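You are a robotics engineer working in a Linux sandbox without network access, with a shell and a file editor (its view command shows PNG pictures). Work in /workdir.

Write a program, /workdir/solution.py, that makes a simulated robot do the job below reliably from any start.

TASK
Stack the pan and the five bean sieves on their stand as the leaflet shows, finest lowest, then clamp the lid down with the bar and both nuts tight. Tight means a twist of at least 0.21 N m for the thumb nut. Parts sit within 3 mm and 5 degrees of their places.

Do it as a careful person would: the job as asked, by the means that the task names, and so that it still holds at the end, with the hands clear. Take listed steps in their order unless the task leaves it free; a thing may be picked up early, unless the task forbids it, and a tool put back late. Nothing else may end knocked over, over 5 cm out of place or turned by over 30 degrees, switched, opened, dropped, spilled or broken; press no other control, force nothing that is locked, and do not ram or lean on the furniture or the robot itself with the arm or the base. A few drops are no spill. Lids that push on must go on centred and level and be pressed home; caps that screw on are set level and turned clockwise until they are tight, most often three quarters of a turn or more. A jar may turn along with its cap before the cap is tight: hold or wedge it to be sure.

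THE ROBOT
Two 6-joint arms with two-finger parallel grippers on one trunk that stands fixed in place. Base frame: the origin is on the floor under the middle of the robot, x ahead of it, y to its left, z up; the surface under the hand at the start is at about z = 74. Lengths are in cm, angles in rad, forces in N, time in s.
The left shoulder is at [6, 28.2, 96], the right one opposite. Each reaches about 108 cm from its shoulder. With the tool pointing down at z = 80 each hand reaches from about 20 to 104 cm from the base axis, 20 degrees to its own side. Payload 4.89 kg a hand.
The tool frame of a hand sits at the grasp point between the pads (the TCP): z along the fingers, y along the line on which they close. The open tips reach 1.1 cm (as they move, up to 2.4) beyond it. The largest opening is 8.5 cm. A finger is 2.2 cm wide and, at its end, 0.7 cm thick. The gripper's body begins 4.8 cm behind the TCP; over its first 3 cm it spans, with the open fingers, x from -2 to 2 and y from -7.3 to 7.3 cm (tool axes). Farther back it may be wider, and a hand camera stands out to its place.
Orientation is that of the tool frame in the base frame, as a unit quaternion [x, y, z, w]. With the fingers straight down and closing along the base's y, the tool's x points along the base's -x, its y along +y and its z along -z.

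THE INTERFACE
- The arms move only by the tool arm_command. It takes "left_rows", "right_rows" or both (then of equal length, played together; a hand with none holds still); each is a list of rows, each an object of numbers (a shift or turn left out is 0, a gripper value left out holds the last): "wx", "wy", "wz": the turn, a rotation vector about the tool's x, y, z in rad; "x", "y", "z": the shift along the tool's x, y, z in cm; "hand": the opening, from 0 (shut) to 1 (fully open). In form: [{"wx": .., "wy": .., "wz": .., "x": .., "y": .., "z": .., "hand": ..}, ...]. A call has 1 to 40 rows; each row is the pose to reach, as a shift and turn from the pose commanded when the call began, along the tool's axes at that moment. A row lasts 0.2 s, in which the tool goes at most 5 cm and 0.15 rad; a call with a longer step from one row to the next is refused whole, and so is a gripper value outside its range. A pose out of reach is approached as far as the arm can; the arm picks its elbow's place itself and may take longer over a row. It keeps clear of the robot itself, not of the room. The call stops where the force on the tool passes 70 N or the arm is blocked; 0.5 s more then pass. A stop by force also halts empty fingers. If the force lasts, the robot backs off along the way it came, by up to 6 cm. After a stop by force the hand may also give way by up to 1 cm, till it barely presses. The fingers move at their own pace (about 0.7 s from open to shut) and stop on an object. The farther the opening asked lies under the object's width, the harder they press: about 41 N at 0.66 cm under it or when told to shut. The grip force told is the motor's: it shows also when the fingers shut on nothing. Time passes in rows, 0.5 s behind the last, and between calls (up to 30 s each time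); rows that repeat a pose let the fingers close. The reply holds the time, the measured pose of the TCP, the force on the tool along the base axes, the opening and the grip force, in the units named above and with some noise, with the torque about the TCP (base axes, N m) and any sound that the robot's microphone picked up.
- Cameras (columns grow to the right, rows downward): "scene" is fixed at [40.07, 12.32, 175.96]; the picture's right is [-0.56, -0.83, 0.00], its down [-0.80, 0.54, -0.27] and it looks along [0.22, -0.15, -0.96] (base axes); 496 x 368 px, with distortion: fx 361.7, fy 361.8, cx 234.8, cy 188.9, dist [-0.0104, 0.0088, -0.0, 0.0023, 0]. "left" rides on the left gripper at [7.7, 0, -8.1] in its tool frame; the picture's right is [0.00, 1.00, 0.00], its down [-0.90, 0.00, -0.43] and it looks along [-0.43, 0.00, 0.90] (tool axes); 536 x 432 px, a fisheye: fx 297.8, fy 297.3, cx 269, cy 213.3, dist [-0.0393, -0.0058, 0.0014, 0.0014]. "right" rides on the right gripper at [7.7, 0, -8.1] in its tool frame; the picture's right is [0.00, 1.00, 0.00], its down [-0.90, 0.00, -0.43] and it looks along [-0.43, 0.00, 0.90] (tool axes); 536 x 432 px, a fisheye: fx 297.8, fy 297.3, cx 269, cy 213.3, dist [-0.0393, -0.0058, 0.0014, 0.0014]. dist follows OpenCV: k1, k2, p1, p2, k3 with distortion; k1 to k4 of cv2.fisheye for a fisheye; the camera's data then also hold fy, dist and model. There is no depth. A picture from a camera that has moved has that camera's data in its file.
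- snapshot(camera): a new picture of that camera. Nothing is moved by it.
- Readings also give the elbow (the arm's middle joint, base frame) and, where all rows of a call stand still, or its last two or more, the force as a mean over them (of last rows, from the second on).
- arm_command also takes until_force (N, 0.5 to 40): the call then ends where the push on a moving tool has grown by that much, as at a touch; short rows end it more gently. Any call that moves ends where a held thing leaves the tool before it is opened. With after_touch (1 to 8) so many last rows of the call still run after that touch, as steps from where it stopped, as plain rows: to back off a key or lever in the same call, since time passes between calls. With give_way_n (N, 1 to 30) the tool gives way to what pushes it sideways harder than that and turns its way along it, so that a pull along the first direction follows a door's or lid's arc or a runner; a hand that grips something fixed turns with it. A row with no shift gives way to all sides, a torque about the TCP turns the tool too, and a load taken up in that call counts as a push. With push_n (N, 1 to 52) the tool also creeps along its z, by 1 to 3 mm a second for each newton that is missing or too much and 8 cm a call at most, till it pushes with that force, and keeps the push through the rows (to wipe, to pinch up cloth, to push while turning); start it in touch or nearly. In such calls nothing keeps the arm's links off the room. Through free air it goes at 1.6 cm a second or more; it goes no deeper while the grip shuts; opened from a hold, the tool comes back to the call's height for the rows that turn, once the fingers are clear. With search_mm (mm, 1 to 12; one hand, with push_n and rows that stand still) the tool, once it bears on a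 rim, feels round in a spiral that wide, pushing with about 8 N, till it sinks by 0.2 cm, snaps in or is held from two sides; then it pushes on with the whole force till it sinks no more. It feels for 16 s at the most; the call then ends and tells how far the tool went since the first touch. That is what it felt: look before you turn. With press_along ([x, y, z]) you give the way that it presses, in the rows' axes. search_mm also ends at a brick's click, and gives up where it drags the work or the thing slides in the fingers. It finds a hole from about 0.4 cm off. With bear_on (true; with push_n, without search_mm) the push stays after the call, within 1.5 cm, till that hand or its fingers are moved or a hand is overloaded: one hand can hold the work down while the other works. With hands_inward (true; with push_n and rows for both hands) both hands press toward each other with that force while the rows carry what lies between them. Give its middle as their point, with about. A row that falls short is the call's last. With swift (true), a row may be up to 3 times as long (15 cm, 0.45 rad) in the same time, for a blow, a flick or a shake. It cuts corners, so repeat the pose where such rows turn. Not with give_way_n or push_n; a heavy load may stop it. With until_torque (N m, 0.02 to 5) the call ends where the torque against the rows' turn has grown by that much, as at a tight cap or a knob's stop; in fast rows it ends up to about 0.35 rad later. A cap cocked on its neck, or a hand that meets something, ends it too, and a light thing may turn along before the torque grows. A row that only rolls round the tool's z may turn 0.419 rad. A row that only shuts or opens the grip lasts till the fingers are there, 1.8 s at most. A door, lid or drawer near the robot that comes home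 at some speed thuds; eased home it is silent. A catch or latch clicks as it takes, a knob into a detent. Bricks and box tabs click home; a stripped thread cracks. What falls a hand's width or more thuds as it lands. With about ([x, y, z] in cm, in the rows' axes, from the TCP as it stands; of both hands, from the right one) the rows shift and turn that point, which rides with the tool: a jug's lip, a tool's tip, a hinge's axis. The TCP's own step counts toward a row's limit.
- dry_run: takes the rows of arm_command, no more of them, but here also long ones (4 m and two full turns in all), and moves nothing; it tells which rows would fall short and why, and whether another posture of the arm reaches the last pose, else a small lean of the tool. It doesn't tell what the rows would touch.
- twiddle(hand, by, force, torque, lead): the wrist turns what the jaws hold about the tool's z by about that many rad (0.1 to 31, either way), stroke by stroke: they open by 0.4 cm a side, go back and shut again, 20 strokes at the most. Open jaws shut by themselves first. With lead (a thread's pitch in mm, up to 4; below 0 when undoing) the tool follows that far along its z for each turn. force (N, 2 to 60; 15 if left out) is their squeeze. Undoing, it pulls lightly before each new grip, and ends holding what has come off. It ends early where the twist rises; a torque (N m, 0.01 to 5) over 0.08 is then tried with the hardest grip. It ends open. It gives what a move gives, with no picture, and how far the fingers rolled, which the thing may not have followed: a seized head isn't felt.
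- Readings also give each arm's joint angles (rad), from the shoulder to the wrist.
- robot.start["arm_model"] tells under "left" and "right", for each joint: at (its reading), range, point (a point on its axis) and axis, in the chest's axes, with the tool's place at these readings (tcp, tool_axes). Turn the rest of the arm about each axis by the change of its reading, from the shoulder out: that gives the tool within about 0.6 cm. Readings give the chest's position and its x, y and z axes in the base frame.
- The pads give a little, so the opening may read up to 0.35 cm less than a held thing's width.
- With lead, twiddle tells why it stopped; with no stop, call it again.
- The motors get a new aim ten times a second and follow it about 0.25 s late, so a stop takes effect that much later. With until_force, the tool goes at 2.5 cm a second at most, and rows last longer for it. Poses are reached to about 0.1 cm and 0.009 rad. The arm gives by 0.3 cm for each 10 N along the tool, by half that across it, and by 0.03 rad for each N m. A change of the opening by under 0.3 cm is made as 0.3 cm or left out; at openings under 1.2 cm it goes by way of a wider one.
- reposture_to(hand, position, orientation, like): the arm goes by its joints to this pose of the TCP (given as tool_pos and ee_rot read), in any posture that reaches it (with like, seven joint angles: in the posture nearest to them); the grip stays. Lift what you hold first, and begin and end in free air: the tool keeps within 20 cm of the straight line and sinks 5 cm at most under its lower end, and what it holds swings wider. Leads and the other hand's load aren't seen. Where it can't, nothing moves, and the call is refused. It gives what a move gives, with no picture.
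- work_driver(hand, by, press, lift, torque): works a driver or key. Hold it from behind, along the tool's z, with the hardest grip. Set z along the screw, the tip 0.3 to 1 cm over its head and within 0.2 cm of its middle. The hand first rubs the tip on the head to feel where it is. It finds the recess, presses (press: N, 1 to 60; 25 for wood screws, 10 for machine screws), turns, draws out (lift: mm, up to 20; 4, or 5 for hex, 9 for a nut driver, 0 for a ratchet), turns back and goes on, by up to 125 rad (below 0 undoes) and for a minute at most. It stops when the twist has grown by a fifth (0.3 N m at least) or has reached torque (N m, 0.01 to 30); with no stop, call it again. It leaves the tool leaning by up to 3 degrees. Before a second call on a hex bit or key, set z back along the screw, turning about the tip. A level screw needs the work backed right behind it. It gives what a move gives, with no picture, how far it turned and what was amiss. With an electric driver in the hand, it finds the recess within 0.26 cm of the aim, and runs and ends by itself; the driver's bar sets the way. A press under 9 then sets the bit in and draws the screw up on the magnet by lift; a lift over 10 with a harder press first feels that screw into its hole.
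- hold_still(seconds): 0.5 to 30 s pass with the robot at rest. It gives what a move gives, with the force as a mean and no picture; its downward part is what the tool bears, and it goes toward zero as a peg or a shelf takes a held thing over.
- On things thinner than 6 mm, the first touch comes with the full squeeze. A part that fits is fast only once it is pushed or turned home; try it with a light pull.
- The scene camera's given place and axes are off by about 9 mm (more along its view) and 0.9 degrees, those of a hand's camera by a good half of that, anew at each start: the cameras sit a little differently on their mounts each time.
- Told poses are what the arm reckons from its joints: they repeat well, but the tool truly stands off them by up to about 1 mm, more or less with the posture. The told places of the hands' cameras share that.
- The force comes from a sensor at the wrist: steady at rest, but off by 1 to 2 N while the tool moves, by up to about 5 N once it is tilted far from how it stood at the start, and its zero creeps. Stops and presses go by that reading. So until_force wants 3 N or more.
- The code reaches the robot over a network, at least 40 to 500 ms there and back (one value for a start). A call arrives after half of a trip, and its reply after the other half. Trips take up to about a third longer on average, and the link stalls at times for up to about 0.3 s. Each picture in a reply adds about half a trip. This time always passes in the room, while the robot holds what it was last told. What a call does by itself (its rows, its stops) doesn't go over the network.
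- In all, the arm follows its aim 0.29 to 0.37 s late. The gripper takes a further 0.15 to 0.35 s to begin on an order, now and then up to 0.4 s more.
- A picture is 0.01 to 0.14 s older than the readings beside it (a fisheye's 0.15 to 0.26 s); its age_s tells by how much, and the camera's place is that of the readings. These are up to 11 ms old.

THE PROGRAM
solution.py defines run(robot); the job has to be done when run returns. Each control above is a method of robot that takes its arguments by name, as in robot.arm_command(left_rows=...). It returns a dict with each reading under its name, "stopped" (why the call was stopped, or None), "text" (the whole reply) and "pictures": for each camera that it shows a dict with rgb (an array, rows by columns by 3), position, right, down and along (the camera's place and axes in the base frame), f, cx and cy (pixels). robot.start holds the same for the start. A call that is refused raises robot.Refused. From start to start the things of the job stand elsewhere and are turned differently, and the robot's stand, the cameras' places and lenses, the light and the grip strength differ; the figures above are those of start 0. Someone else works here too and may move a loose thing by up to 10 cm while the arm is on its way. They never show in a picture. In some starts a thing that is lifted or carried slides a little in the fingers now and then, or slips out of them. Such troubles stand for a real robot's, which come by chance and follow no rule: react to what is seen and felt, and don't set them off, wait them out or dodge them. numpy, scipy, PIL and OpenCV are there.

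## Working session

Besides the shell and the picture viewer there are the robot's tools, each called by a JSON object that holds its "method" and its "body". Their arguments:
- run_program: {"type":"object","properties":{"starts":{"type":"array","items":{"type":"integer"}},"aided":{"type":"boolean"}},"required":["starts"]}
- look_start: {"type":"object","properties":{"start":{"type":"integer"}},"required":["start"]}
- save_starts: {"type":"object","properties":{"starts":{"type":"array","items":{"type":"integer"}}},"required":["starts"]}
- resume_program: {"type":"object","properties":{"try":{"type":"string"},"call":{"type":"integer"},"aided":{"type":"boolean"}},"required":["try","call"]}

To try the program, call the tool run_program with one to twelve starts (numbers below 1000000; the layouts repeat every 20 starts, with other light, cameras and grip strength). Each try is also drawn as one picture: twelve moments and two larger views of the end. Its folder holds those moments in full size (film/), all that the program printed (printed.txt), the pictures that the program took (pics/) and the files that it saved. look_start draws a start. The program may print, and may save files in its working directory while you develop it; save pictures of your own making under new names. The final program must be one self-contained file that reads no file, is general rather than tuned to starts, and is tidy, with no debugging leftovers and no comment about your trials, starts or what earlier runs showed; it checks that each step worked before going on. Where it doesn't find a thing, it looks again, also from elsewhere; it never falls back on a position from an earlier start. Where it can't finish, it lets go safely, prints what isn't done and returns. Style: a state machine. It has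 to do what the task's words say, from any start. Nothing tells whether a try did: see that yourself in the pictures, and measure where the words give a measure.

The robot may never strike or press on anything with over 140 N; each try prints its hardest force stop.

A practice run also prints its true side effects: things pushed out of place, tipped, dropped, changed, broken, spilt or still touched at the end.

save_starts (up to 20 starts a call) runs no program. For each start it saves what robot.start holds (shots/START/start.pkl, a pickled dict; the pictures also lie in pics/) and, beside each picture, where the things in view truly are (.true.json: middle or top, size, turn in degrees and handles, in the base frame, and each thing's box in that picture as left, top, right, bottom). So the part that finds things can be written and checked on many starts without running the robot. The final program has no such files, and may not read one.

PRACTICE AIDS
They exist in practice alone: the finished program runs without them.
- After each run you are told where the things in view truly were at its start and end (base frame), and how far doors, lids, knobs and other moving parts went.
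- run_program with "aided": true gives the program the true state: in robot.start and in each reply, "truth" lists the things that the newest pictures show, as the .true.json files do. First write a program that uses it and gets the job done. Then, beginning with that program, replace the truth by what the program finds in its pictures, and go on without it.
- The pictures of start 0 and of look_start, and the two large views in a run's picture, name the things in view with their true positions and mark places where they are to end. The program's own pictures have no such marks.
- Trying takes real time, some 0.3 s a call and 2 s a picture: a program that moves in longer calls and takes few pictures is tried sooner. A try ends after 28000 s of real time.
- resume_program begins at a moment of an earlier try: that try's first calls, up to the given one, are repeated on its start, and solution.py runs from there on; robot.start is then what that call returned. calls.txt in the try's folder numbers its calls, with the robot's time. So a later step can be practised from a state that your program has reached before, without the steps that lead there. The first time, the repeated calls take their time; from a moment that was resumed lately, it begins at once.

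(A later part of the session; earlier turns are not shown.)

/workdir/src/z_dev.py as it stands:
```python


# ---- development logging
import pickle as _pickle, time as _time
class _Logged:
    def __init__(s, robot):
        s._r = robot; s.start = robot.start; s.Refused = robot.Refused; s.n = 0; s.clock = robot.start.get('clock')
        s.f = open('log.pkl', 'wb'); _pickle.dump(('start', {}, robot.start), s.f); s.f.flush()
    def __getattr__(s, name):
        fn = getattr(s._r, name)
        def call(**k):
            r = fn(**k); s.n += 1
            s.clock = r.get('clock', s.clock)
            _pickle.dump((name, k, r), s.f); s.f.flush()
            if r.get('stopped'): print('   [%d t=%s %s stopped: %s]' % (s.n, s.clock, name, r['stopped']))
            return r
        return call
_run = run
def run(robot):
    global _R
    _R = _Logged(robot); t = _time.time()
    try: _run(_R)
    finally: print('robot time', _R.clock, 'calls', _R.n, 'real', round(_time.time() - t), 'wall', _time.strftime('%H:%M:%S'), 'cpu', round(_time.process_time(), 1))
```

```bash
cd /workdir && wc -l src/*.py && cat build.sh && cat src/a_base.py src/b_model.py
```

```text
   86 src/a_base.py
  160 src/b_model.py
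  333 src/c_vision.py
  172 src/d_arm.py
  547 src/e_job.py
   18 src/t_survey.py
   23 src/z_dev.py
 1339 total
#!/bin/bash
cd /workdir
if [ "$1" = final ]; then cat src/[a-h]_*.py | grep -v '# dbg$' | cat -s | python3 -c "
import sys,re
s=sys.stdin.read()
s=re.sub(r'\n+(?=(def |class |# -----))', '\n\n\n', s)
s=re.sub(r'(# -{20,}[^\n]*)\n\n\n', r'\1\n\n', s)
sys.stdout.write(s)" > solution.py
else cat src/[a-h]_*.py $@ src/z_dev.py > solution.py; fi
python3 -m py_compile solution.py && wc -l solution.py
"""Stack the pan, the five sieves and the lid on their stand and clamp them with the bar and nuts.

Lengths are in cm, angles in rad.  Poses are 4 x 4 matrices in the base frame; a part's own frame
has its origin in the middle of its foot and z up.
"""
import cv2
import numpy as np
from scipy.spatial.transform import Rotation

TABLE = 74.0
TRAVEL = 103.5          # height of the TCP at which hand and load pass over the rods
UP = np.array([0.0, 0.0, 1.0])


class Trouble(Exception):
    """A step did not work out."""


# ---------------------------------------------------------------- geometry

def unit(v):
    return v / (np.linalg.norm(v, axis=-1, keepdims=True) + 1e-12)


def wrap(angle):
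    return (angle + np.pi) % (2 * np.pi) - np.pi


def direction(angle):
    return np.stack([np.cos(angle), np.sin(angle), 0 * angle], -1)


def frame(position=(0, 0, 0), turn=(0, 0, 0)):
    pose = np.eye(4)
    pose[:3, :3] = Rotation.from_rotvec(turn).as_matrix()
    pose[:3, 3] = position
    return pose


def upright(x, y, z=TABLE, yaw=0.0):
    return frame((x, y, z), (0, 0, yaw))


def carry(pose, points):
    return points @ pose[:3, :3].T + pose[:3, 3]


def inverse(pose):
    return np.linalg.inv(pose)


def shifted(pose, shift):
    return frame(shift) @ pose


def raised(pose, height):
    return shifted(pose, height * UP)


def yaw_of(pose):
    return np.arctan2(pose[1, 0], pose[0, 0])


def tilt_of(pose):
    return np.arccos(np.clip(pose[2, 2], -1, 1))


def apart(a, b):
    """Distance between two poses as seen from above."""
    return np.linalg.norm(a[:2, 3] - b[:2, 3])


def hand_pose(position, heading, lean=(0, 0)):
    """Fingers down, the camera's side toward `heading`, then leaned by a level rotation vector."""
    pose = frame(position, (lean[0], lean[1], 0))
    x = direction(heading)
    pose[:3, :3] = pose[:3, :3] @ np.column_stack([x, np.cross(-UP, x), -UP])
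    return pose


def heading_and_lean(pose):
    axis = np.cross(-UP, pose[:3, 2])
    lean = unit(axis) * np.arctan2(np.linalg.norm(axis), -pose[2, 2])
    return yaw_of(frame(turn=-lean) @ pose), lean[:2]


# ---------------------------------------------------------------- the parts

BRIGHT = np.ones(3) / 3
ANY = np.zeros(3)


def tint(hue):
    """Weights on red, green and blue that answer to a hue and not to grey."""
    return np.cos(np.radians(hue - np.array([0, 120, 240]))) * 2 / 3


class Solid:
    """An upright cylinder (one half size) or box (two), or a hole of that form.

    `tone` is the colour measure that falls from inside to outside of its edges, None if these are not used.
    """

    def __init__(self, half, low, high, tone=None, x=0.0, hole=False, bevel=0.0, ledge=0.0, sides=False, spacing=0.4):
        self.half, self.round = np.broadcast_to(half, 2), np.isscalar(half)
        self.low, self.high, self.middle = low, high, np.array([x, 0.0, 0.0])
        self.tone, self.hole, self.bevel, self.ledge, self.sides = tone, hole, bevel, ledge, sides
        if self.round:
            count = max(16, int(2 * np.pi * half / spacing))
            self.outward = direction(np.arange(count) * 2 * np.pi / count)
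            self.rim = self.middle + half * self.outward
        else:
            rims, normals = [], []
            for k in range(4):
                steps = np.arange(-1, 1, spacing / half[1 - k % 2])[1:] * (half[1 - k % 2] - bevel)
                normal, along = direction(k * np.pi / 2), direction((k + 1) * np.pi / 2)
                rims.append(self.middle + half[k % 2] * normal + np.outer(steps, along))
                normals.append(np.tile(normal, (len(steps), 1)))
            self.rim, self.outward = np.vstack(rims), np.vstack(normals)
        if hole:
            self.outward = -self.outward

    def edges(self, eye):
        """Points of its outline as seen from the eye, with their tangents and the way out of the material."""
        outward, along = self.outward, np.cross(UP, self.outward)
        facing = np.sum((eye - self.rim) * outward, 1) > 0
        points = self.rim + np.where(facing[:, None], self.low * UP + self.ledge * outward, self.high * UP)
        if self.bevel:
            normal = unit(np.cross(along, points - eye))
            normal *= np.sign(np.sum(normal * outward, 1))[:, None]
            points += self.bevel * (normal - outward - np.outer(np.where(facing, -1, 1), UP))
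        if self.hole:
            share = (np.where(facing, self.high, self.low) - eye[2]) / (points[:, 2] - eye[2])
            through = eye + share[:, None] * (points - eye) - self.middle
            keep = np.hypot(through[:, 0], through[:, 1]) < self.half[0] + 0.02 - self.ledge * ~facing
            points, along, outward = points[keep], along[keep], outward[keep]
        if self.sides:
            heights = np.outer(np.arange(self.low + 0.2, self.high - 0.1, 0.4), UP)
            for side in np.outer((1, -1), unit(np.cross(UP, eye - self.middle))):
                points = np.vstack([points, self.middle + self.half[0] * side + heights])
                along = np.vstack([along, np.tile(UP, (len(heights), 1))])
                outward = np.vstack([outward, np.tile(side, (len(heights), 1))])
        return points, along, outward

    def hides(self, eye, points, margin):
        """Which points lie behind it, seen from the eye."""
        start, ray = eye - self.middle, points - eye + 1e-9
        lower = np.r_[-self.half, self.low] - margin
        upper = np.r_[self.half, self.high] + margin
        a, b = (lower - start) / ray, (upper - start) / ray
        enter, leave = np.minimum(a, b).max(1), np.maximum(a, b).min(1)
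        if self.round:
            square = np.sum(ray[:, :2] ** 2, 1)
            nearest = -(ray[:, :2] @ start[:2]) / square
            chord = np.sqrt(np.maximum(nearest ** 2 - (start[:2] @ start[:2] - upper[0] ** 2) / square, 0))
            enter, leave = np.maximum(enter, nearest - chord), np.minimum(leave, nearest + chord)
        return np.maximum(enter, 0) < np.minimum(leave, 1)

    def distance(self, points):
        """How far points are from it, taking it to reach down to the table."""
        flat = np.abs((points - self.middle)[:, :2])
        beside = np.linalg.norm(flat, axis=1, keepdims=True) - self.half[0] if self.round else flat - self.half
        gaps = np.column_stack([beside, points[:, 2] - self.high])
        return np.linalg.norm(np.maximum(gaps, 0), axis=1) + np.minimum(gaps.max(1), 0)


class Part:
    """A thing of the job: what it looks like, and where it was last seen."""

    def __init__(self, name, kind, solids, hue=None):
        self.name, self.kind, self.solids, self.hue = name, kind, solids, hue
        self.round = solids[0].round
        self.pose = None

    def edges(self, eye):
        found = []
        for solid in self.solids:
            if solid.tone is not None:
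                points, along, outward = solid.edges(eye)
                keep = np.ones(len(points), bool)
                for other in self.solids:
                    if other is not solid and other.high > solid.high and not other.hole:
                        keep &= ~other.hides(eye, points + 0.25 * outward, 0.02)
                found.append(np.hstack([points, along, outward, np.tile(solid.tone, (len(points), 1))])[keep])
        return np.hsplit(np.vstack(found), 4)


RING, WALL, PITCH, SPIGOT = 5.35, 0.35, 2.8, 0.8
PLATE, ROD, ROD_TOP = 2.0, 7.6, 22.3
NUT, NUT_HEIGHT, BAR_HEIGHT, LID_TOP = 1.47, 1.6, 1.2, 1.25
SIEVES = {"blue": 222, "green": 124, "yellow": 47, "orange": 23, "red": 1}      # finest first; hue
BRASS = 42


def circle(radius, height, tone=ANY, hole=False, spacing=0.4):
    return Solid(radius, height - 0.001, height, tone, hole=hole, spacing=spacing)


def sieve(name, hue):
    top = SPIGOT + PITCH
    return Part(name, "ring", [Solid(RING, SPIGOT, top, tint(hue)),
                               Solid(RING - WALL, 1.0, top + 0.03, tint(hue), hole=True, ledge=0.3)], hue)


def pan():
    top = SPIGOT + PITCH
    return Part("pan", "ring", [Solid(RING, SPIGOT, top, ANY), circle(RING - 0.04, top),
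                                Solid(RING - WALL, 1.0, top, ANY, hole=True), circle(RING - WALL, top, hole=True)])


def lid():
    return Part("lid", "lid", [Solid(RING, SPIGOT, LID_TOP), circle(RING, LID_TOP),
                               Solid(0.84, LID_TOP, 3.3, -BRIGHT, sides=True, spacing=0.2)])


def bar():
    holes = [Solid(radius, 0.05, BAR_HEIGHT, -BRIGHT, x, hole=True) for radius, x in ((0.5, -ROD), (1.05, 0), (0.5, ROD))]
    return Part("bar", "bar", [Solid((9.2, 1.7), 0, BAR_HEIGHT, -BRIGHT, bevel=0.05, spacing=0.3), *holes])


def nut(name):
    return Part(name, "nut", [Solid(NUT, 0.4, NUT_HEIGHT, tint(BRASS), spacing=0.3), circle(NUT, NUT_HEIGHT, spacing=0.3),
                              circle(0.37, NUT_HEIGHT, BRIGHT, hole=True)])


def stand():
    solids = [Solid((9.8, 6.6), 0.4, PLATE, -BRIGHT, bevel=0.25)]
    for x in (-ROD, ROD):
        solids += [Solid(0.8, PLATE, PLATE + 0.8, ANY, x), Solid(0.4, PLATE + 0.8, ROD_TOP, ANY, x, sides=True)]
    return Part("stand", "stand", solids)


def rod_tip():
    return Part("rod", "rod", [Solid(0.4, -1.1, 0, BRIGHT, bevel=0.05, sides=True, spacing=0.1)])


def hand_solids(width):
    """The gripper as boxes, each with its frame in the tool's."""
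    solids = [(frame(), Solid((2.0, 4.0), -9.0, -4.8))]
    for side in (-1, 1):
        for near, far, depth, low, high in ((0, 0.7, 1.1, -1.4, 2.4), (0.3, 1.5, 1.35, -3.0, 1.3),
                                            (0.2, 7.3 - width / 2, 2.0, -9.0, -2.2)):
            solids.append((frame((0, side * (width + near + far) / 2, 0)), Solid((depth, (far - near) / 2), low, high)))
    return solids
```

```bash
cd /workdir && cat src/c_vision.py src/d_arm.py
```

```text
# ---------------------------------------------------------------- seeing

class View:
    """A picture from a hand's fisheye camera, with its colours taken relative to the table's."""

    def __init__(self, picture, arm):
        self.arm, self.hand = arm, arm.pose.copy()
        axes = Rotation.from_matrix(np.column_stack([picture["right"], picture["down"], picture["along"]]))
        self.told = frame(picture["position"], axes.as_rotvec())
        self.focus = np.array([picture["f"], picture["fy"]])
        self.centre = np.array([picture["cx"], picture["cy"]])
        self.lens = np.r_[np.ravel(picture["dist"])[3::-1], 1.0]
        self.fingers = [(self.hand @ place, solid) for place, solid in hand_solids(arm.width)]
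        pixels = picture["rgb"][:260:3, 40:-40:3].reshape(-1, 3).astype(float)
        level = pixels.mean(1)
        plain = (np.ptp(pixels, axis=1) < 0.35 * level) & (level > np.percentile(level, 35)) & (pixels.max(1) < 250)
        self.white = np.median(pixels[plain if plain.any() else slice(None)], axis=0)
        self.image = (picture["rgb"] / self.white).astype(np.float32)

    @property
    def camera(self):
        return self.told @ frame(self.arm.mount[:3], self.arm.mount[3:])

    def project(self, points):
        q = carry(inverse(self.camera), points)
        radius = np.hypot(q[..., 0], q[..., 1]) + 1e-9
        angle = np.minimum(np.arctan2(radius, q[..., 2]), 1.5)
        return q[..., :2] * (angle * np.polyval(self.lens, angle ** 2) / radius)[..., None] * self.focus + self.centre

    def shows(self, points, others=()):
        """Which points are in the picture and hidden neither by the fingers nor by the other parts."""
        pixels, eye = self.project(points), self.camera[:3, 3]
        seen = np.all((pixels > 3) & (pixels < np.array(self.image.shape[1::-1]) - 4), 1)
        seen &= np.linalg.norm((pixels - self.centre) / self.focus, axis=1) < 0.95
        for pose, solid in self.fingers + [(part.pose, solid) for part in others for solid in part.solids]:
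            if not solid.hole:
                back = inverse(pose)
                seen &= ~solid.hides(carry(back, eye), carry(back, points + 0.4 * unit(eye - points)), 0.12)
        return seen

    def sample(self, pixels):
        pixels = pixels.astype(np.float32)
        return cv2.remap(self.image, pixels[..., 0], pixels[..., 1], cv2.INTER_CUBIC, borderMode=cv2.BORDER_REPLICATE)


class Outline:
    """The edges that a part at a supposed pose has in one view, and the contrast across each of them."""

    STEP = 0.5

    def __init__(self, view, part, pose, others=(), reach=0.0):
        self.view, self.part, self.pose = view, part, pose
        points, along, outward, tone = part.edges(carry(inverse(pose), view.camera[:3, 3]))
        seen = view.shows(carry(pose, points), others)
        self.count, self.share = int(seen.sum()), seen.mean()
        if self.count < 8:
            self.count = 0
            return
        self.points, tone = carry(pose, points[seen]), tone[seen]
        self.pixels = view.project(self.points)
        slope = np.stack([view.project(self.points + 0.01 * axis) - self.pixels for axis in np.eye(3)], -1) / 0.01
        along = unit(np.einsum("nij,nj->ni", slope, along[seen] @ pose[:3, :3].T))
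        self.normal = along[:, ::-1] * (1, -1)
        self.normal *= np.sign(np.einsum("ni,nij,nj->n", self.normal, slope, outward[seen] @ pose[:3, :3].T))[:, None]
        self.gain = np.einsum("ni,nij->nj", self.normal, slope)
        self.half = int((reach * np.linalg.norm(self.gain, axis=1).max() + 4) / self.STEP)
        across = np.arange(-self.half - 1, self.half + 2) * self.STEP
        line = self.pixels[:, None] + self.normal[:, None] * across[:, None]
        self.colours = sum(view.sample(line + k * along[:, None]) for k in (-1, 0, 1)) / 3
        fall = self.colours[:, :-2] - self.colours[:, 2:]
        self.contrast = np.where(tone.any(1)[:, None], np.maximum(np.einsum("nkc,nc->nk", fall, tone), 0),
                                 np.linalg.norm(fall, axis=2) / np.sqrt(3))

    def motion(self, pose):
        """Pixels by which each edge moves per shift and turn of the given frame, along its own axes."""
        return np.hstack([self.gain @ pose[:3, :3], np.cross(self.points - pose[:3, 3], self.gain) @ pose[:3, :3]])

    def score(self, moves):
        """How much contrast the edges meet after each of several moves (edges by moves, in pixels)."""
        index = np.clip(np.rint(moves / self.STEP).astype(int) + self.half, 0, 2 * self.half)
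        return np.take_along_axis(self.contrast / (self.contrast + 0.05), index, 1).sum(0)

    def offsets(self, window):
        """How far off the picture has each edge, in pixels, and how strong it is there."""
        c, rows = self.contrast, np.arange(self.count)
        across = (np.arange(c.shape[1]) - self.half) * self.STEP
        peak = np.zeros_like(c)
        peak[:, 1:-1] = c[:, 1:-1] * ((c[:, 1:-1] >= c[:, :-2]) & (c[:, 1:-1] > c[:, 2:]))
        peak *= (np.abs(across) <= window) / (1 + (across / window) ** 2)
        best = np.clip(peak.argmax(1), 1, c.shape[1] - 2)
        before, top, after = c[rows, best - 1], c[rows, best], c[rows, best + 1]
        between = np.clip(0.5 * (before - after) / np.minimum(before - 2 * top + after, -1e-6), -0.5, 0.5)
        return across[best] + between * self.STEP, top * (peak.max(1) > 0)

    def weights(self, window):
        offsets, strength = self.offsets(window)
        return offsets, strength ** 2 / (strength ** 2 + 0.07 ** 2) / (1 + (offsets / (0.35 * window)) ** 2)

    def match(self):
        """Share of the edges that the picture has where they should be."""
        if not self.count:
            return 0.0
        offsets, strength = self.offsets(2.5)
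        limit = max(1.0, 0.07 * np.median(np.linalg.norm(self.gain, axis=1)))
        return np.mean((strength > 0.03) & (np.abs(offsets) < limit))


def moved(pose, twist):
    return pose @ frame(twist[:3], twist[3:])


def outlines(views, part, pose, others, reach=0.0):
    return [line for line in (Outline(view, part, pose, others, reach) for view in views) if line.count]


def slide(views, part, pose, others, reach):
    """The pose, moved level by up to `reach` to where the part's edges meet most contrast."""
    lines = outlines(views, part, pose, others, 1.5 * reach)
    steps = np.linspace(-reach, reach, 15)
    turns = [0.0] if part.round else np.linspace(-reach, reach, 9) / 14
    twists = np.array([(x, y, 0, 0, 0, turn) for x in steps for y in steps for turn in turns])
    if not lines:
        return pose
    return moved(pose, twists[np.argmax(sum(line.score(line.motion(pose) @ twists.T) for line in lines))])


def settle(views, part, pose, others, freedom, windows=(2.5, 2.0, 1.5, 1.5)):
    """Least squares on the edges; `freedom` is how far each shift and turn may be expected to go."""
    freedom, total = np.asarray(freedom, float), np.zeros(6)
    for window in windows:
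        normal, right = np.eye(6), -total / (freedom + 1e-9)
        for line in outlines(views, part, pose, others):
            offsets, weights = line.weights(window)
            motion = line.motion(pose) * freedom
            normal += 0.3 * motion.T @ (motion * weights[:, None])
            right += 0.3 * motion.T @ (offsets * weights)
        twist = np.linalg.solve(normal, right) * freedom
        pose, total = moved(pose, twist), total + twist
    return pose


def level_freedom(part):
    return np.array([2, 2, 0, 0, 0, 0 if part.round else 0.2])


def fit(views, part, pose, others=(), reach=0.6):
    """The pose of a part that stands level near the given pose."""
    while reach > 0.15:
        pose, reach = slide(views, part, pose, others, reach), reach / 2.5
    return settle(views, part, pose, others, level_freedom(part))


def calibrate(arm, views, parts, others):
    """Find how the camera really sits on the hand, from several views of the same parts.

    Returns the poses of the parts as this arm sees them.
    """
    poses = [part.pose for part in parts]
    own = {(i, view): fit([view], part, part.pose, others(part), 1.2) for i, part in enumerate(parts) for view in views}
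    spread = np.r_[0.5, 0.5, 0.7, 0.012, 0.012, 0.012, np.concatenate([level_freedom(part) for part in parts]), 0.5]
    for window in (3, 3, 3, 2.5, 2, 1.5, 1.5, 1.5):
        normal, right = np.eye(len(spread)), np.zeros(len(spread))
        right[:6] = -arm.mount / spread[:6]
        for i, part in enumerate(parts):
            for view in views:
                line = Outline(view, part, own.get((i, view), poses[i]), others(part))
                if line.share < 0.4 or not line.count or (window < 3 and line.match() < 0.4):
                    continue
                offsets, weights = line.weights(window)
                if own:
                    there = carry(poses[i] @ inverse(line.pose), line.points)
                    gap = np.sum((line.points - there) * line.gain, 1)
                    offsets, weights = offsets + gap, weights * (line.match() > 0.4) / (1 + np.mean(gap ** 2) / 25)
                motion = np.zeros((line.count, len(spread)))
                motion[:, :6] = -line.motion(view.camera)
                motion[:, 6 * i + 6:6 * i + 12] = line.motion(poses[i])
                motion[:, -1] = 1
                motion *= spread
                normal += 0.1 * motion.T @ (motion * weights[:, None])
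                right += 0.1 * motion.T @ (offsets * weights)
        step = np.linalg.solve(normal, right) * spread
        arm.mount = arm.mount + step[:6]
        poses = [moved(pose, twist) for pose, twist in zip(poses, step[6:-1].reshape(-1, 6))]
        own = {}
    return poses


def ramp(value, none, full):
    return np.clip((value - none) / (full - none), 0, 1)


def blurred(image, size):
    return cv2.GaussianBlur(image, (0, 0), size)


class Plan:
    """A view redrawn as a map of the level at some height, for finding parts by colour and form."""

    CELL, MARGIN = 0.3, 12.0

    def __init__(self, view, height, area, others=()):
        xs, ys = (np.arange(low - self.MARGIN, high + self.MARGIN, self.CELL) for low, high in area)
        self.points = np.stack([*np.meshgrid(xs, ys), np.full((len(ys), len(xs)), height)], -1)
        coarse = self.points[1::3, 1::3]
        shown = view.shows(coarse.reshape(-1, 3), others).reshape(coarse.shape[:2]).astype(np.float32)
        self.shown = (cv2.resize(shown, (len(xs), len(ys))) > 0.9).astype(np.float32)
        self.image = np.maximum(view.sample(view.project(self.points)), 1e-3)
        self.hue, self.vivid, self.light = cv2.split(cv2.cvtColor(self.image, cv2.COLOR_RGB2HSV))
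        reach = np.arange(-40, 41) * self.CELL
        self.x, self.y = np.meshgrid(reach, reach)

    def coloured(self, hue, vivid=0.3, spread=11):
        off = np.abs((self.hue - hue + 180) % 360 - 180)
        return ramp(off, spread + 3, spread - 3) * ramp(self.vivid, 0.65 * vivid, vivid)

    def plain(self):
        return ramp(self.vivid, 0.25, 0.15) * ramp(self.light, 0.45, 0.6)

    def black(self):
        return ramp(self.light, 0.45, 0.33) * ramp(self.vivid, 0.4, 0.3)

    def mean(self, values, zone, least=0.5):
        """The mean over a zone laid round each cell, zero where too little of the zone is seen."""
        rows, columns = (np.flatnonzero(zone.any(axis)) for axis in (1, 0))
        zone = zone[rows[0]:rows[-1] + 1, columns[0]:columns[-1] + 1].astype(np.float32) / zone.sum()
        total, seen = (cv2.filter2D(a, -1, zone, borderType=cv2.BORDER_CONSTANT)
                       for a in (np.float32(values) * self.shown, self.shown))
        return total / np.maximum(seen, least)

    def band(self, inner, outer):
        radius = np.hypot(self.x, self.y)
        return (radius >= inner) & (radius <= outer)

    def oblong(self, half, yaw):
        c, s = np.cos(yaw), np.sin(yaw)
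        return (np.abs(c * self.x + s * self.y) <= half[0]) & (np.abs(c * self.y - s * self.x) <= half[1])

    def roundness(self, radii):
        """How much of a circle's edge runs round each cell."""
        smooth = blurred(np.log(self.light), 0.7)
        down, right = (g * cv2.erode(self.shown, np.ones((5, 5))) for g in np.gradient(smooth))
        total = np.zeros_like(smooth)
        for c, s, _ in direction(np.arange(16) * np.pi / 16):
            across, along = np.abs(right * c + down * s), np.abs(down * c - right * s)
            edge = np.float32(np.maximum(across - 2 * along, 0) / (across + 0.02))
            for side in (-1, 1):
                total += np.max([np.roll(edge, np.rint(side * r * np.array([s, c]) / self.CELL).astype(int), (0, 1))
                                 for r in radii], axis=0)
        return total / 32

    def likeness(self, part):
        """For each cell, how like the part it looks there, and at which yaw."""
        if not part.round:
            half = part.solids[0].half
            body = self.black() if part.kind == "bar" else self.coloured(210, 0.1, 25) * ramp(self.vivid, 0.35, 0.25)
            yaws = np.arange(0, np.pi, 0.1 if part.kind == "bar" else 0.16)
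            scores = np.array([self.mean(body, self.oblong(half, yaw), 0.7) -
                               self.mean(body, self.oblong(half + 2, yaw) & ~self.oblong(half + 0.6, yaw))
                               for yaw in yaws])
            return scores.max(0), yaws[scores.argmax(0)]
        if part.kind == "nut":
            shine = ramp(self.light / np.maximum(blurred(self.light, 8), 1e-3), 1.12, 1.3)
            body = np.maximum(self.coloured(BRASS, 0.35), shine)
            score = self.mean(body, self.band(0.5, 1.4), 0.8) - 1.5 * self.mean(body, self.band(2.3, 3.0))
        elif part.kind == "lid":
            score = self.mean(self.black(), self.band(0, 0.7), 0.8) * self.mean(self.plain(), self.band(2.2, 4.2)) ** 3
        elif part.hue is None:
            floor = self.mean(self.plain(), self.band(0, 5.0)) ** 4 * (1 - self.mean(self.black(), self.band(0, 3)) * 15)
            score = 1.5 * self.roundness((RING - WALL, RING)) * floor
        else:
            body = self.coloured(part.hue, 0.27, 11 if part.hue < 90 else 18)
            score = (1.3 * self.mean(body, self.band(4.6, 5.6)) - self.mean(body, self.band(0, 2.5))
                     - self.mean(body, self.band(7.5, 8.5)))
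        return score, 0 * score

    def candidates(self, part, count=3, least=0.3):
        score, yaws = self.likeness(part)
        edge = int(self.MARGIN / self.CELL)
        score = score[edge:-edge, edge:-edge].copy()
        points, yaws = self.points[edge:-edge, edge:-edge], yaws[edge:-edge, edge:-edge]
        found = []
        while len(found) < count and score.max() > least:
            best = np.unravel_index(score.argmax(), score.shape)
            found.append((score[best], upright(*points[best][:2], TABLE, yaws[best])))
            score[np.linalg.norm(points - points[best], axis=-1) < max(part.solids[0].half)] = 0
        return found


def sightings(view, part, area, others=()):
    """Where a part like this stands on the table within the area, as (certainty, pose)."""
    height = TABLE + {"ring": 2.4 if part.hue is not None else 3.6, "lid": 2.3}.get(part.kind, 1.2)
    found = []
    for likeness, pose in Plan(view, height, area, others).candidates(part):
        pose = fit([view], part, pose, others, 0.6 if part.kind == "nut" else 1.2)
        loose = settle([view], part, pose, others, level_freedom(part) + (0, 0, 0.7, 0, 0, 0))
        line = Outline(view, part, pose if view.arm.calibrated else loose, others)
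        free = all(other.solids[0].distance(carry(inverse(other.pose), pose[None, :3, 3] + UP))[0]
                   > min(part.solids[0].half) - 1 for other in others)
        if line.share > 0.45 and line.match() > 0.5 and free:
            found.append((min(likeness, 0.8) * line.match() * line.share ** 0.5, pose))
    return found


def agreement(views, part, pose, others):
    """How well the views bear a pose out, or None if they hardly show the place."""
    lines = [line for line in outlines(views, part, pose, others) if line.share > 0.3]
    return np.average([line.match() for line in lines], weights=[line.count for line in lines]) if lines else None


def in_hand(view, part, expected):
    """Where a held part lies in the tool's frame, or None if it is not seen there."""
    turning = 0 if part.round else 0.03
    pose = slide([view], part, view.hand @ expected, (), 0.3)
    firm = settle([view], part, pose, (), (0.3, 0.3, 0.02, 0.003, 0.003, turning))
    loose = settle([view], part, firm, (), (0.3, 0.3, 0.3, 0.05, 0.05, turning))
    if Outline(view, part, loose).match() < 0.7:
        pivot = view.hand @ frame((0, 0, 1.5))
        trials = [slide([view], part, pivot @ frame((0, 0, sink), (0, angle, 0)) @ inverse(pivot) @ view.hand @ expected, (), 0.7)
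                  for sink in (0, 0.4, 0.8) for angle in np.arange(-0.42, 0.43, 0.07)]
        trials = sorted(trials, key=lambda trial: -Outline(view, part, trial).match())[:3]
        trials = [settle([view], part, trial, (), (0.5, 0.5, 0.5, 0.1, 0.1, turning), (5, 4, 3, 2, 1.5, 1.5)) for trial in trials]
        loose = max([loose, *trials], key=lambda trial: Outline(view, part, trial).match())
    gain = Outline(view, part, loose).match() - Outline(view, part, firm).match()
    change = inverse(firm) @ loose
    pose = loose if gain > 0.08 and (abs(change[2, 3]) > 0.12 or tilt_of(change) > 0.02) else firm
    print('      in hand', part.name, fmt(inverse(view.hand) @ firm), '%.2f' % Outline(view, part, firm).match(), '| loose', fmt(inverse(view.hand) @ loose), '%.2f' % Outline(view, part, loose).match(), 'LOOSE' if pose is loose else '')  # dbg
    return inverse(view.hand) @ pose if Outline(view, part, pose).match() > 0.45 else None


def fmt(pose):  # dbg
    return '(%.2f %.2f %.2f t %.1f %.1f y %.1f)' % (*pose[:3, 3], *np.degrees(pose[:2, 2]), np.degrees(yaw_of(pose)))  # dbg


# ---------------------------------------------------------------- arms

class Arm:
    """One arm with its gripper and camera."""

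    WRIST, OFFSET, KNUCKLE, REACH, ROLL = 24.2, 13.7, 10.0, 80.2, 2.85
    OPEN = 8.5

    def __init__(self, robot, side):
        self.robot, self.side = robot, side
        self.sign = 1 if side == "right" else -1
        self.base = np.add(robot.start["arm_model"][side]["point"][0], robot.start["chest position"])
        self.mount, self.calibrated = np.zeros(6), False
        self.note(robot.start)

    def note(self, reply):
        side = self.side
        self.pose = frame(reply[side + "_tool_pos"], Rotation.from_quat(reply[side + "_ee_rot"]).as_rotvec())
        self.width = reply[side + "_width"]
        self.force = np.array(reply.get(side + "_mean force", reply[side + "_wrist_force"]), float)
        self.twist = reply[side + "_torque"][2]
        self.roll = self.sign * reply[side + "_joint angles"][6]
        self.stopped = reply["stopped"]

    @property
    def position(self):
        return self.pose[:3, 3].copy()

    def posture(self, pose):
        """The arm's bearing, its stretch from the shoulder, and where its outer wrist joint is."""
        wrist = pose[:3, 3] - self.WRIST * pose[:3, 2] - self.base
        span = max(np.hypot(wrist[0], wrist[1]), self.OFFSET + 1)
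        bearing = np.arctan2(wrist[1], wrist[0]) - self.sign * np.arcsin(self.OFFSET / span)
        across = direction(bearing + np.pi / 2)
        knuckle = wrist - self.sign * self.OFFSET * across - self.KNUCKLE * unit(np.cross(pose[:3, 2], across))
        return bearing, np.linalg.norm(knuckle), knuckle + self.base

    def roll_at(self, pose):
        return wrap(np.pi + self.posture(pose)[0] - heading_and_lean(pose)[0])

    def reaches(self, pose):
        return 22 < self.posture(pose)[1] < self.REACH and abs(self.roll_at(pose)) < self.ROLL

    def within_reach(self, pose):
        """The pose, with the fingers leaned outward as far as it takes to get there."""
        pose = pose.copy()
        for _ in range(40):
            bearing, stretch, _ = self.posture(pose)
            if stretch < self.REACH:
                break
            turn = direction(bearing - np.pi / 2) * max(0.002, (stretch - self.REACH) / 30)
            pose[:3, :3] = frame(turn=turn)[:3, :3] @ pose[:3, :3]
        return pose

    def coordinates(self, pose):
        """Position, lean and a heading that is unwrapped within the range of the wrist."""
        lean = heading_and_lean(pose)[1]
        return np.r_[pose[:3, 3], np.pi + self.posture(pose)[0] - self.roll_at(pose), lean]

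    def trace(self, targets, speed):
        """Coordinates for each row of a straight path through the targets."""
        corners = np.array([self.coordinates(pose) for pose in [self.pose, *targets]])
        steps = np.diff(corners, axis=0)
        cost = np.maximum(np.linalg.norm(steps[:, :3], axis=1) / speed, np.linalg.norm(steps[:, 3:], axis=1) / 0.13)
        clock = np.r_[0, np.cumsum(cost + 1e-6)]
        ticks = np.linspace(0, clock[-1], int(np.ceil(clock[-1])) + 1)
        return np.column_stack([np.interp(ticks, clock, column) for column in corners.T])

    def rows(self, trace, opening=None):
        """Rows that follow a trace from the present pose, eased at both ends."""
        padded = np.vstack([trace[:1], trace, trace[-1:], trace[-1:]])
        rows, start, before = [], inverse(self.pose), self.pose
        for c in (padded[:-2] + padded[1:-1] + padded[2:]) / 3:
            pose = hand_pose(c[:3], c[3], c[4:])
            if self.posture(pose)[1] > self.REACH + 0.7:
                pose = self.within_reach(pose)
            gap = Rotation.from_matrix(before[:3, :3].T @ pose[:3, :3]).as_rotvec()
            parts = int(np.linalg.norm(gap) / 0.147) + 1
            for share in np.arange(1, parts + 1) / parts:
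                between = before @ frame(turn=share * gap)
                between[:3, 3] += share * (pose[:3, 3] - before[:3, 3])
                step = start @ between
                rows.append(row(step[:3, 3], Rotation.from_matrix(step[:3, :3]).as_rotvec(), opening))
            before = pose
        return rows

    def send(self, rows, **options):
        self.note(self.robot.arm_command(**{self.side + "_rows": rows}, **options))
        return self.stopped

    def go(self, *targets, speed=4.5, opening=None, **options):
        """Move through the targets; returns why the arm stopped early, or None."""
        for piece in pieces(self.trace(targets, speed)):
            if self.send(self.rows(piece, opening), **options):
                break
        return self.stopped

    def route(self, target, height=TRAVEL):
        """Up, across and down to the target."""
        level = max(height, min(self.pose[2, 3], target[2, 3]))
        corners = [self.within_reach(raised(end, level + 0.5 - end[2, 3]))
                   for end in (self.pose, target) if end[2, 3] < level - 0.3]
        return [*corners, target]

    def grip(self, opening):
        self.send([row(opening=opening)] * 4)

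    def touch(self, target, force=6.0, speed=0.3):
        """Creep toward a target; returns whether something was met on the way."""
        return self.go(target, speed=speed, until_force=force) is not None

    def spin(self, angle, opening, advance=0.0, step=0.4, wait=0, **options):
        """Roll about the fingers' axis, clockwise from above, after `wait` rows for the grip."""
        count = int(abs(angle) / step) + 1
        shares = np.r_[np.zeros(wait), np.arange(1, count + 1) / count]
        return self.send([row((0, 0, advance * share), (0, 0, angle * share), opening) for share in shares], **options)

    def rest(self, seconds=0.5):
        self.note(self.robot.hold_still(seconds=seconds))

    def look(self):
        self.rest()
        return View(self.robot.snapshot(camera=self.side)["pictures"][self.side], self)

    def underside(self, pose, opening):
        """Points on the downward faces of the hand and the wrist."""
        inner = opening / 2
        faces = [(-2, 2, 0, inner, -4.8), (-1.1, 1.1, inner, inner + 0.7, 2.4), (-1.35, 1.35, inner, inner + 1.5, 1.0),
                 (-2, 2, inner, inner + 2.5, -2.0), (-2, 2, inner, min(inner + 4.3, 7.3), -3.5),
                 (-2, 2, inner, 6.5 + 0.1 * opening, -5.0), (-4, 4, 0, 4, -8.0), (-5.7, 10, 0, 2, -7.5)]
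        points = np.array([(x, side * y, z) for back, front, near, far, z in faces for side in (-1, 1)
                           for x in np.linspace(back, front, int(front - back) + 2)
                           for y in np.linspace(near, far, int(far - near) + 2)])
        bearing, _, knuckle = self.posture(pose)
        across = self.sign * direction(bearing + np.pi / 2)
        joints = np.array([pose[:3, 3] - self.WRIST * pose[:3, 2], knuckle + self.OFFSET * across, knuckle - 2 * across])
        axis = np.vstack([np.linspace(a, b, 8) for a, b in zip(joints, joints[1:])])
        rim = 3 * direction(np.arange(6) * np.pi / 3) - 3.5 * UP
        return np.vstack([carry(pose, points), axis - 4.5 * UP, (axis[:, None] + rim).reshape(-1, 3)])


def row(shift=(0, 0, 0), turn=(0, 0, 0), opening=None):
    values = dict(zip(("x", "y", "z", "wx", "wy", "wz"), map(float, (*shift, *turn))))
    if opening is not None:
        values["hand"] = opening / Arm.OPEN
    return values


def pieces(trace, longest=22):
    """Cut a trace into stretches that fit one call each."""
    count = int(np.ceil((len(trace) - 1) / longest))
    cuts = np.linspace(0, len(trace) - 1, count + 1).round().astype(int)
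    return [trace[a:b + 1] for a, b in zip(cuts, cuts[1:])]


def go_together(arms, routes, opening=None):
    """Move both arms at once, each along its own route."""
    traces = [arm.trace(route, 4.5) for arm, route in zip(arms, routes)]
    count = max(map(len, traces))
    traces = [np.vstack([trace, trace[[-1] * (count - len(trace))]]) for trace in traces]
    for stretch in zip(*map(pieces, traces)):
        rows = [arm.rows(piece, opening) for arm, piece in zip(arms, stretch)]
        count = max(map(len, rows))
        reply = arms[0].robot.arm_command(
            **{arm.side + "_rows": own + own[-1:] * (count - len(own)) for arm, own in zip(arms, rows)})
        for arm in arms:
            arm.note(reply)
        if reply["stopped"]:
            return reply["stopped"]
    return None
```

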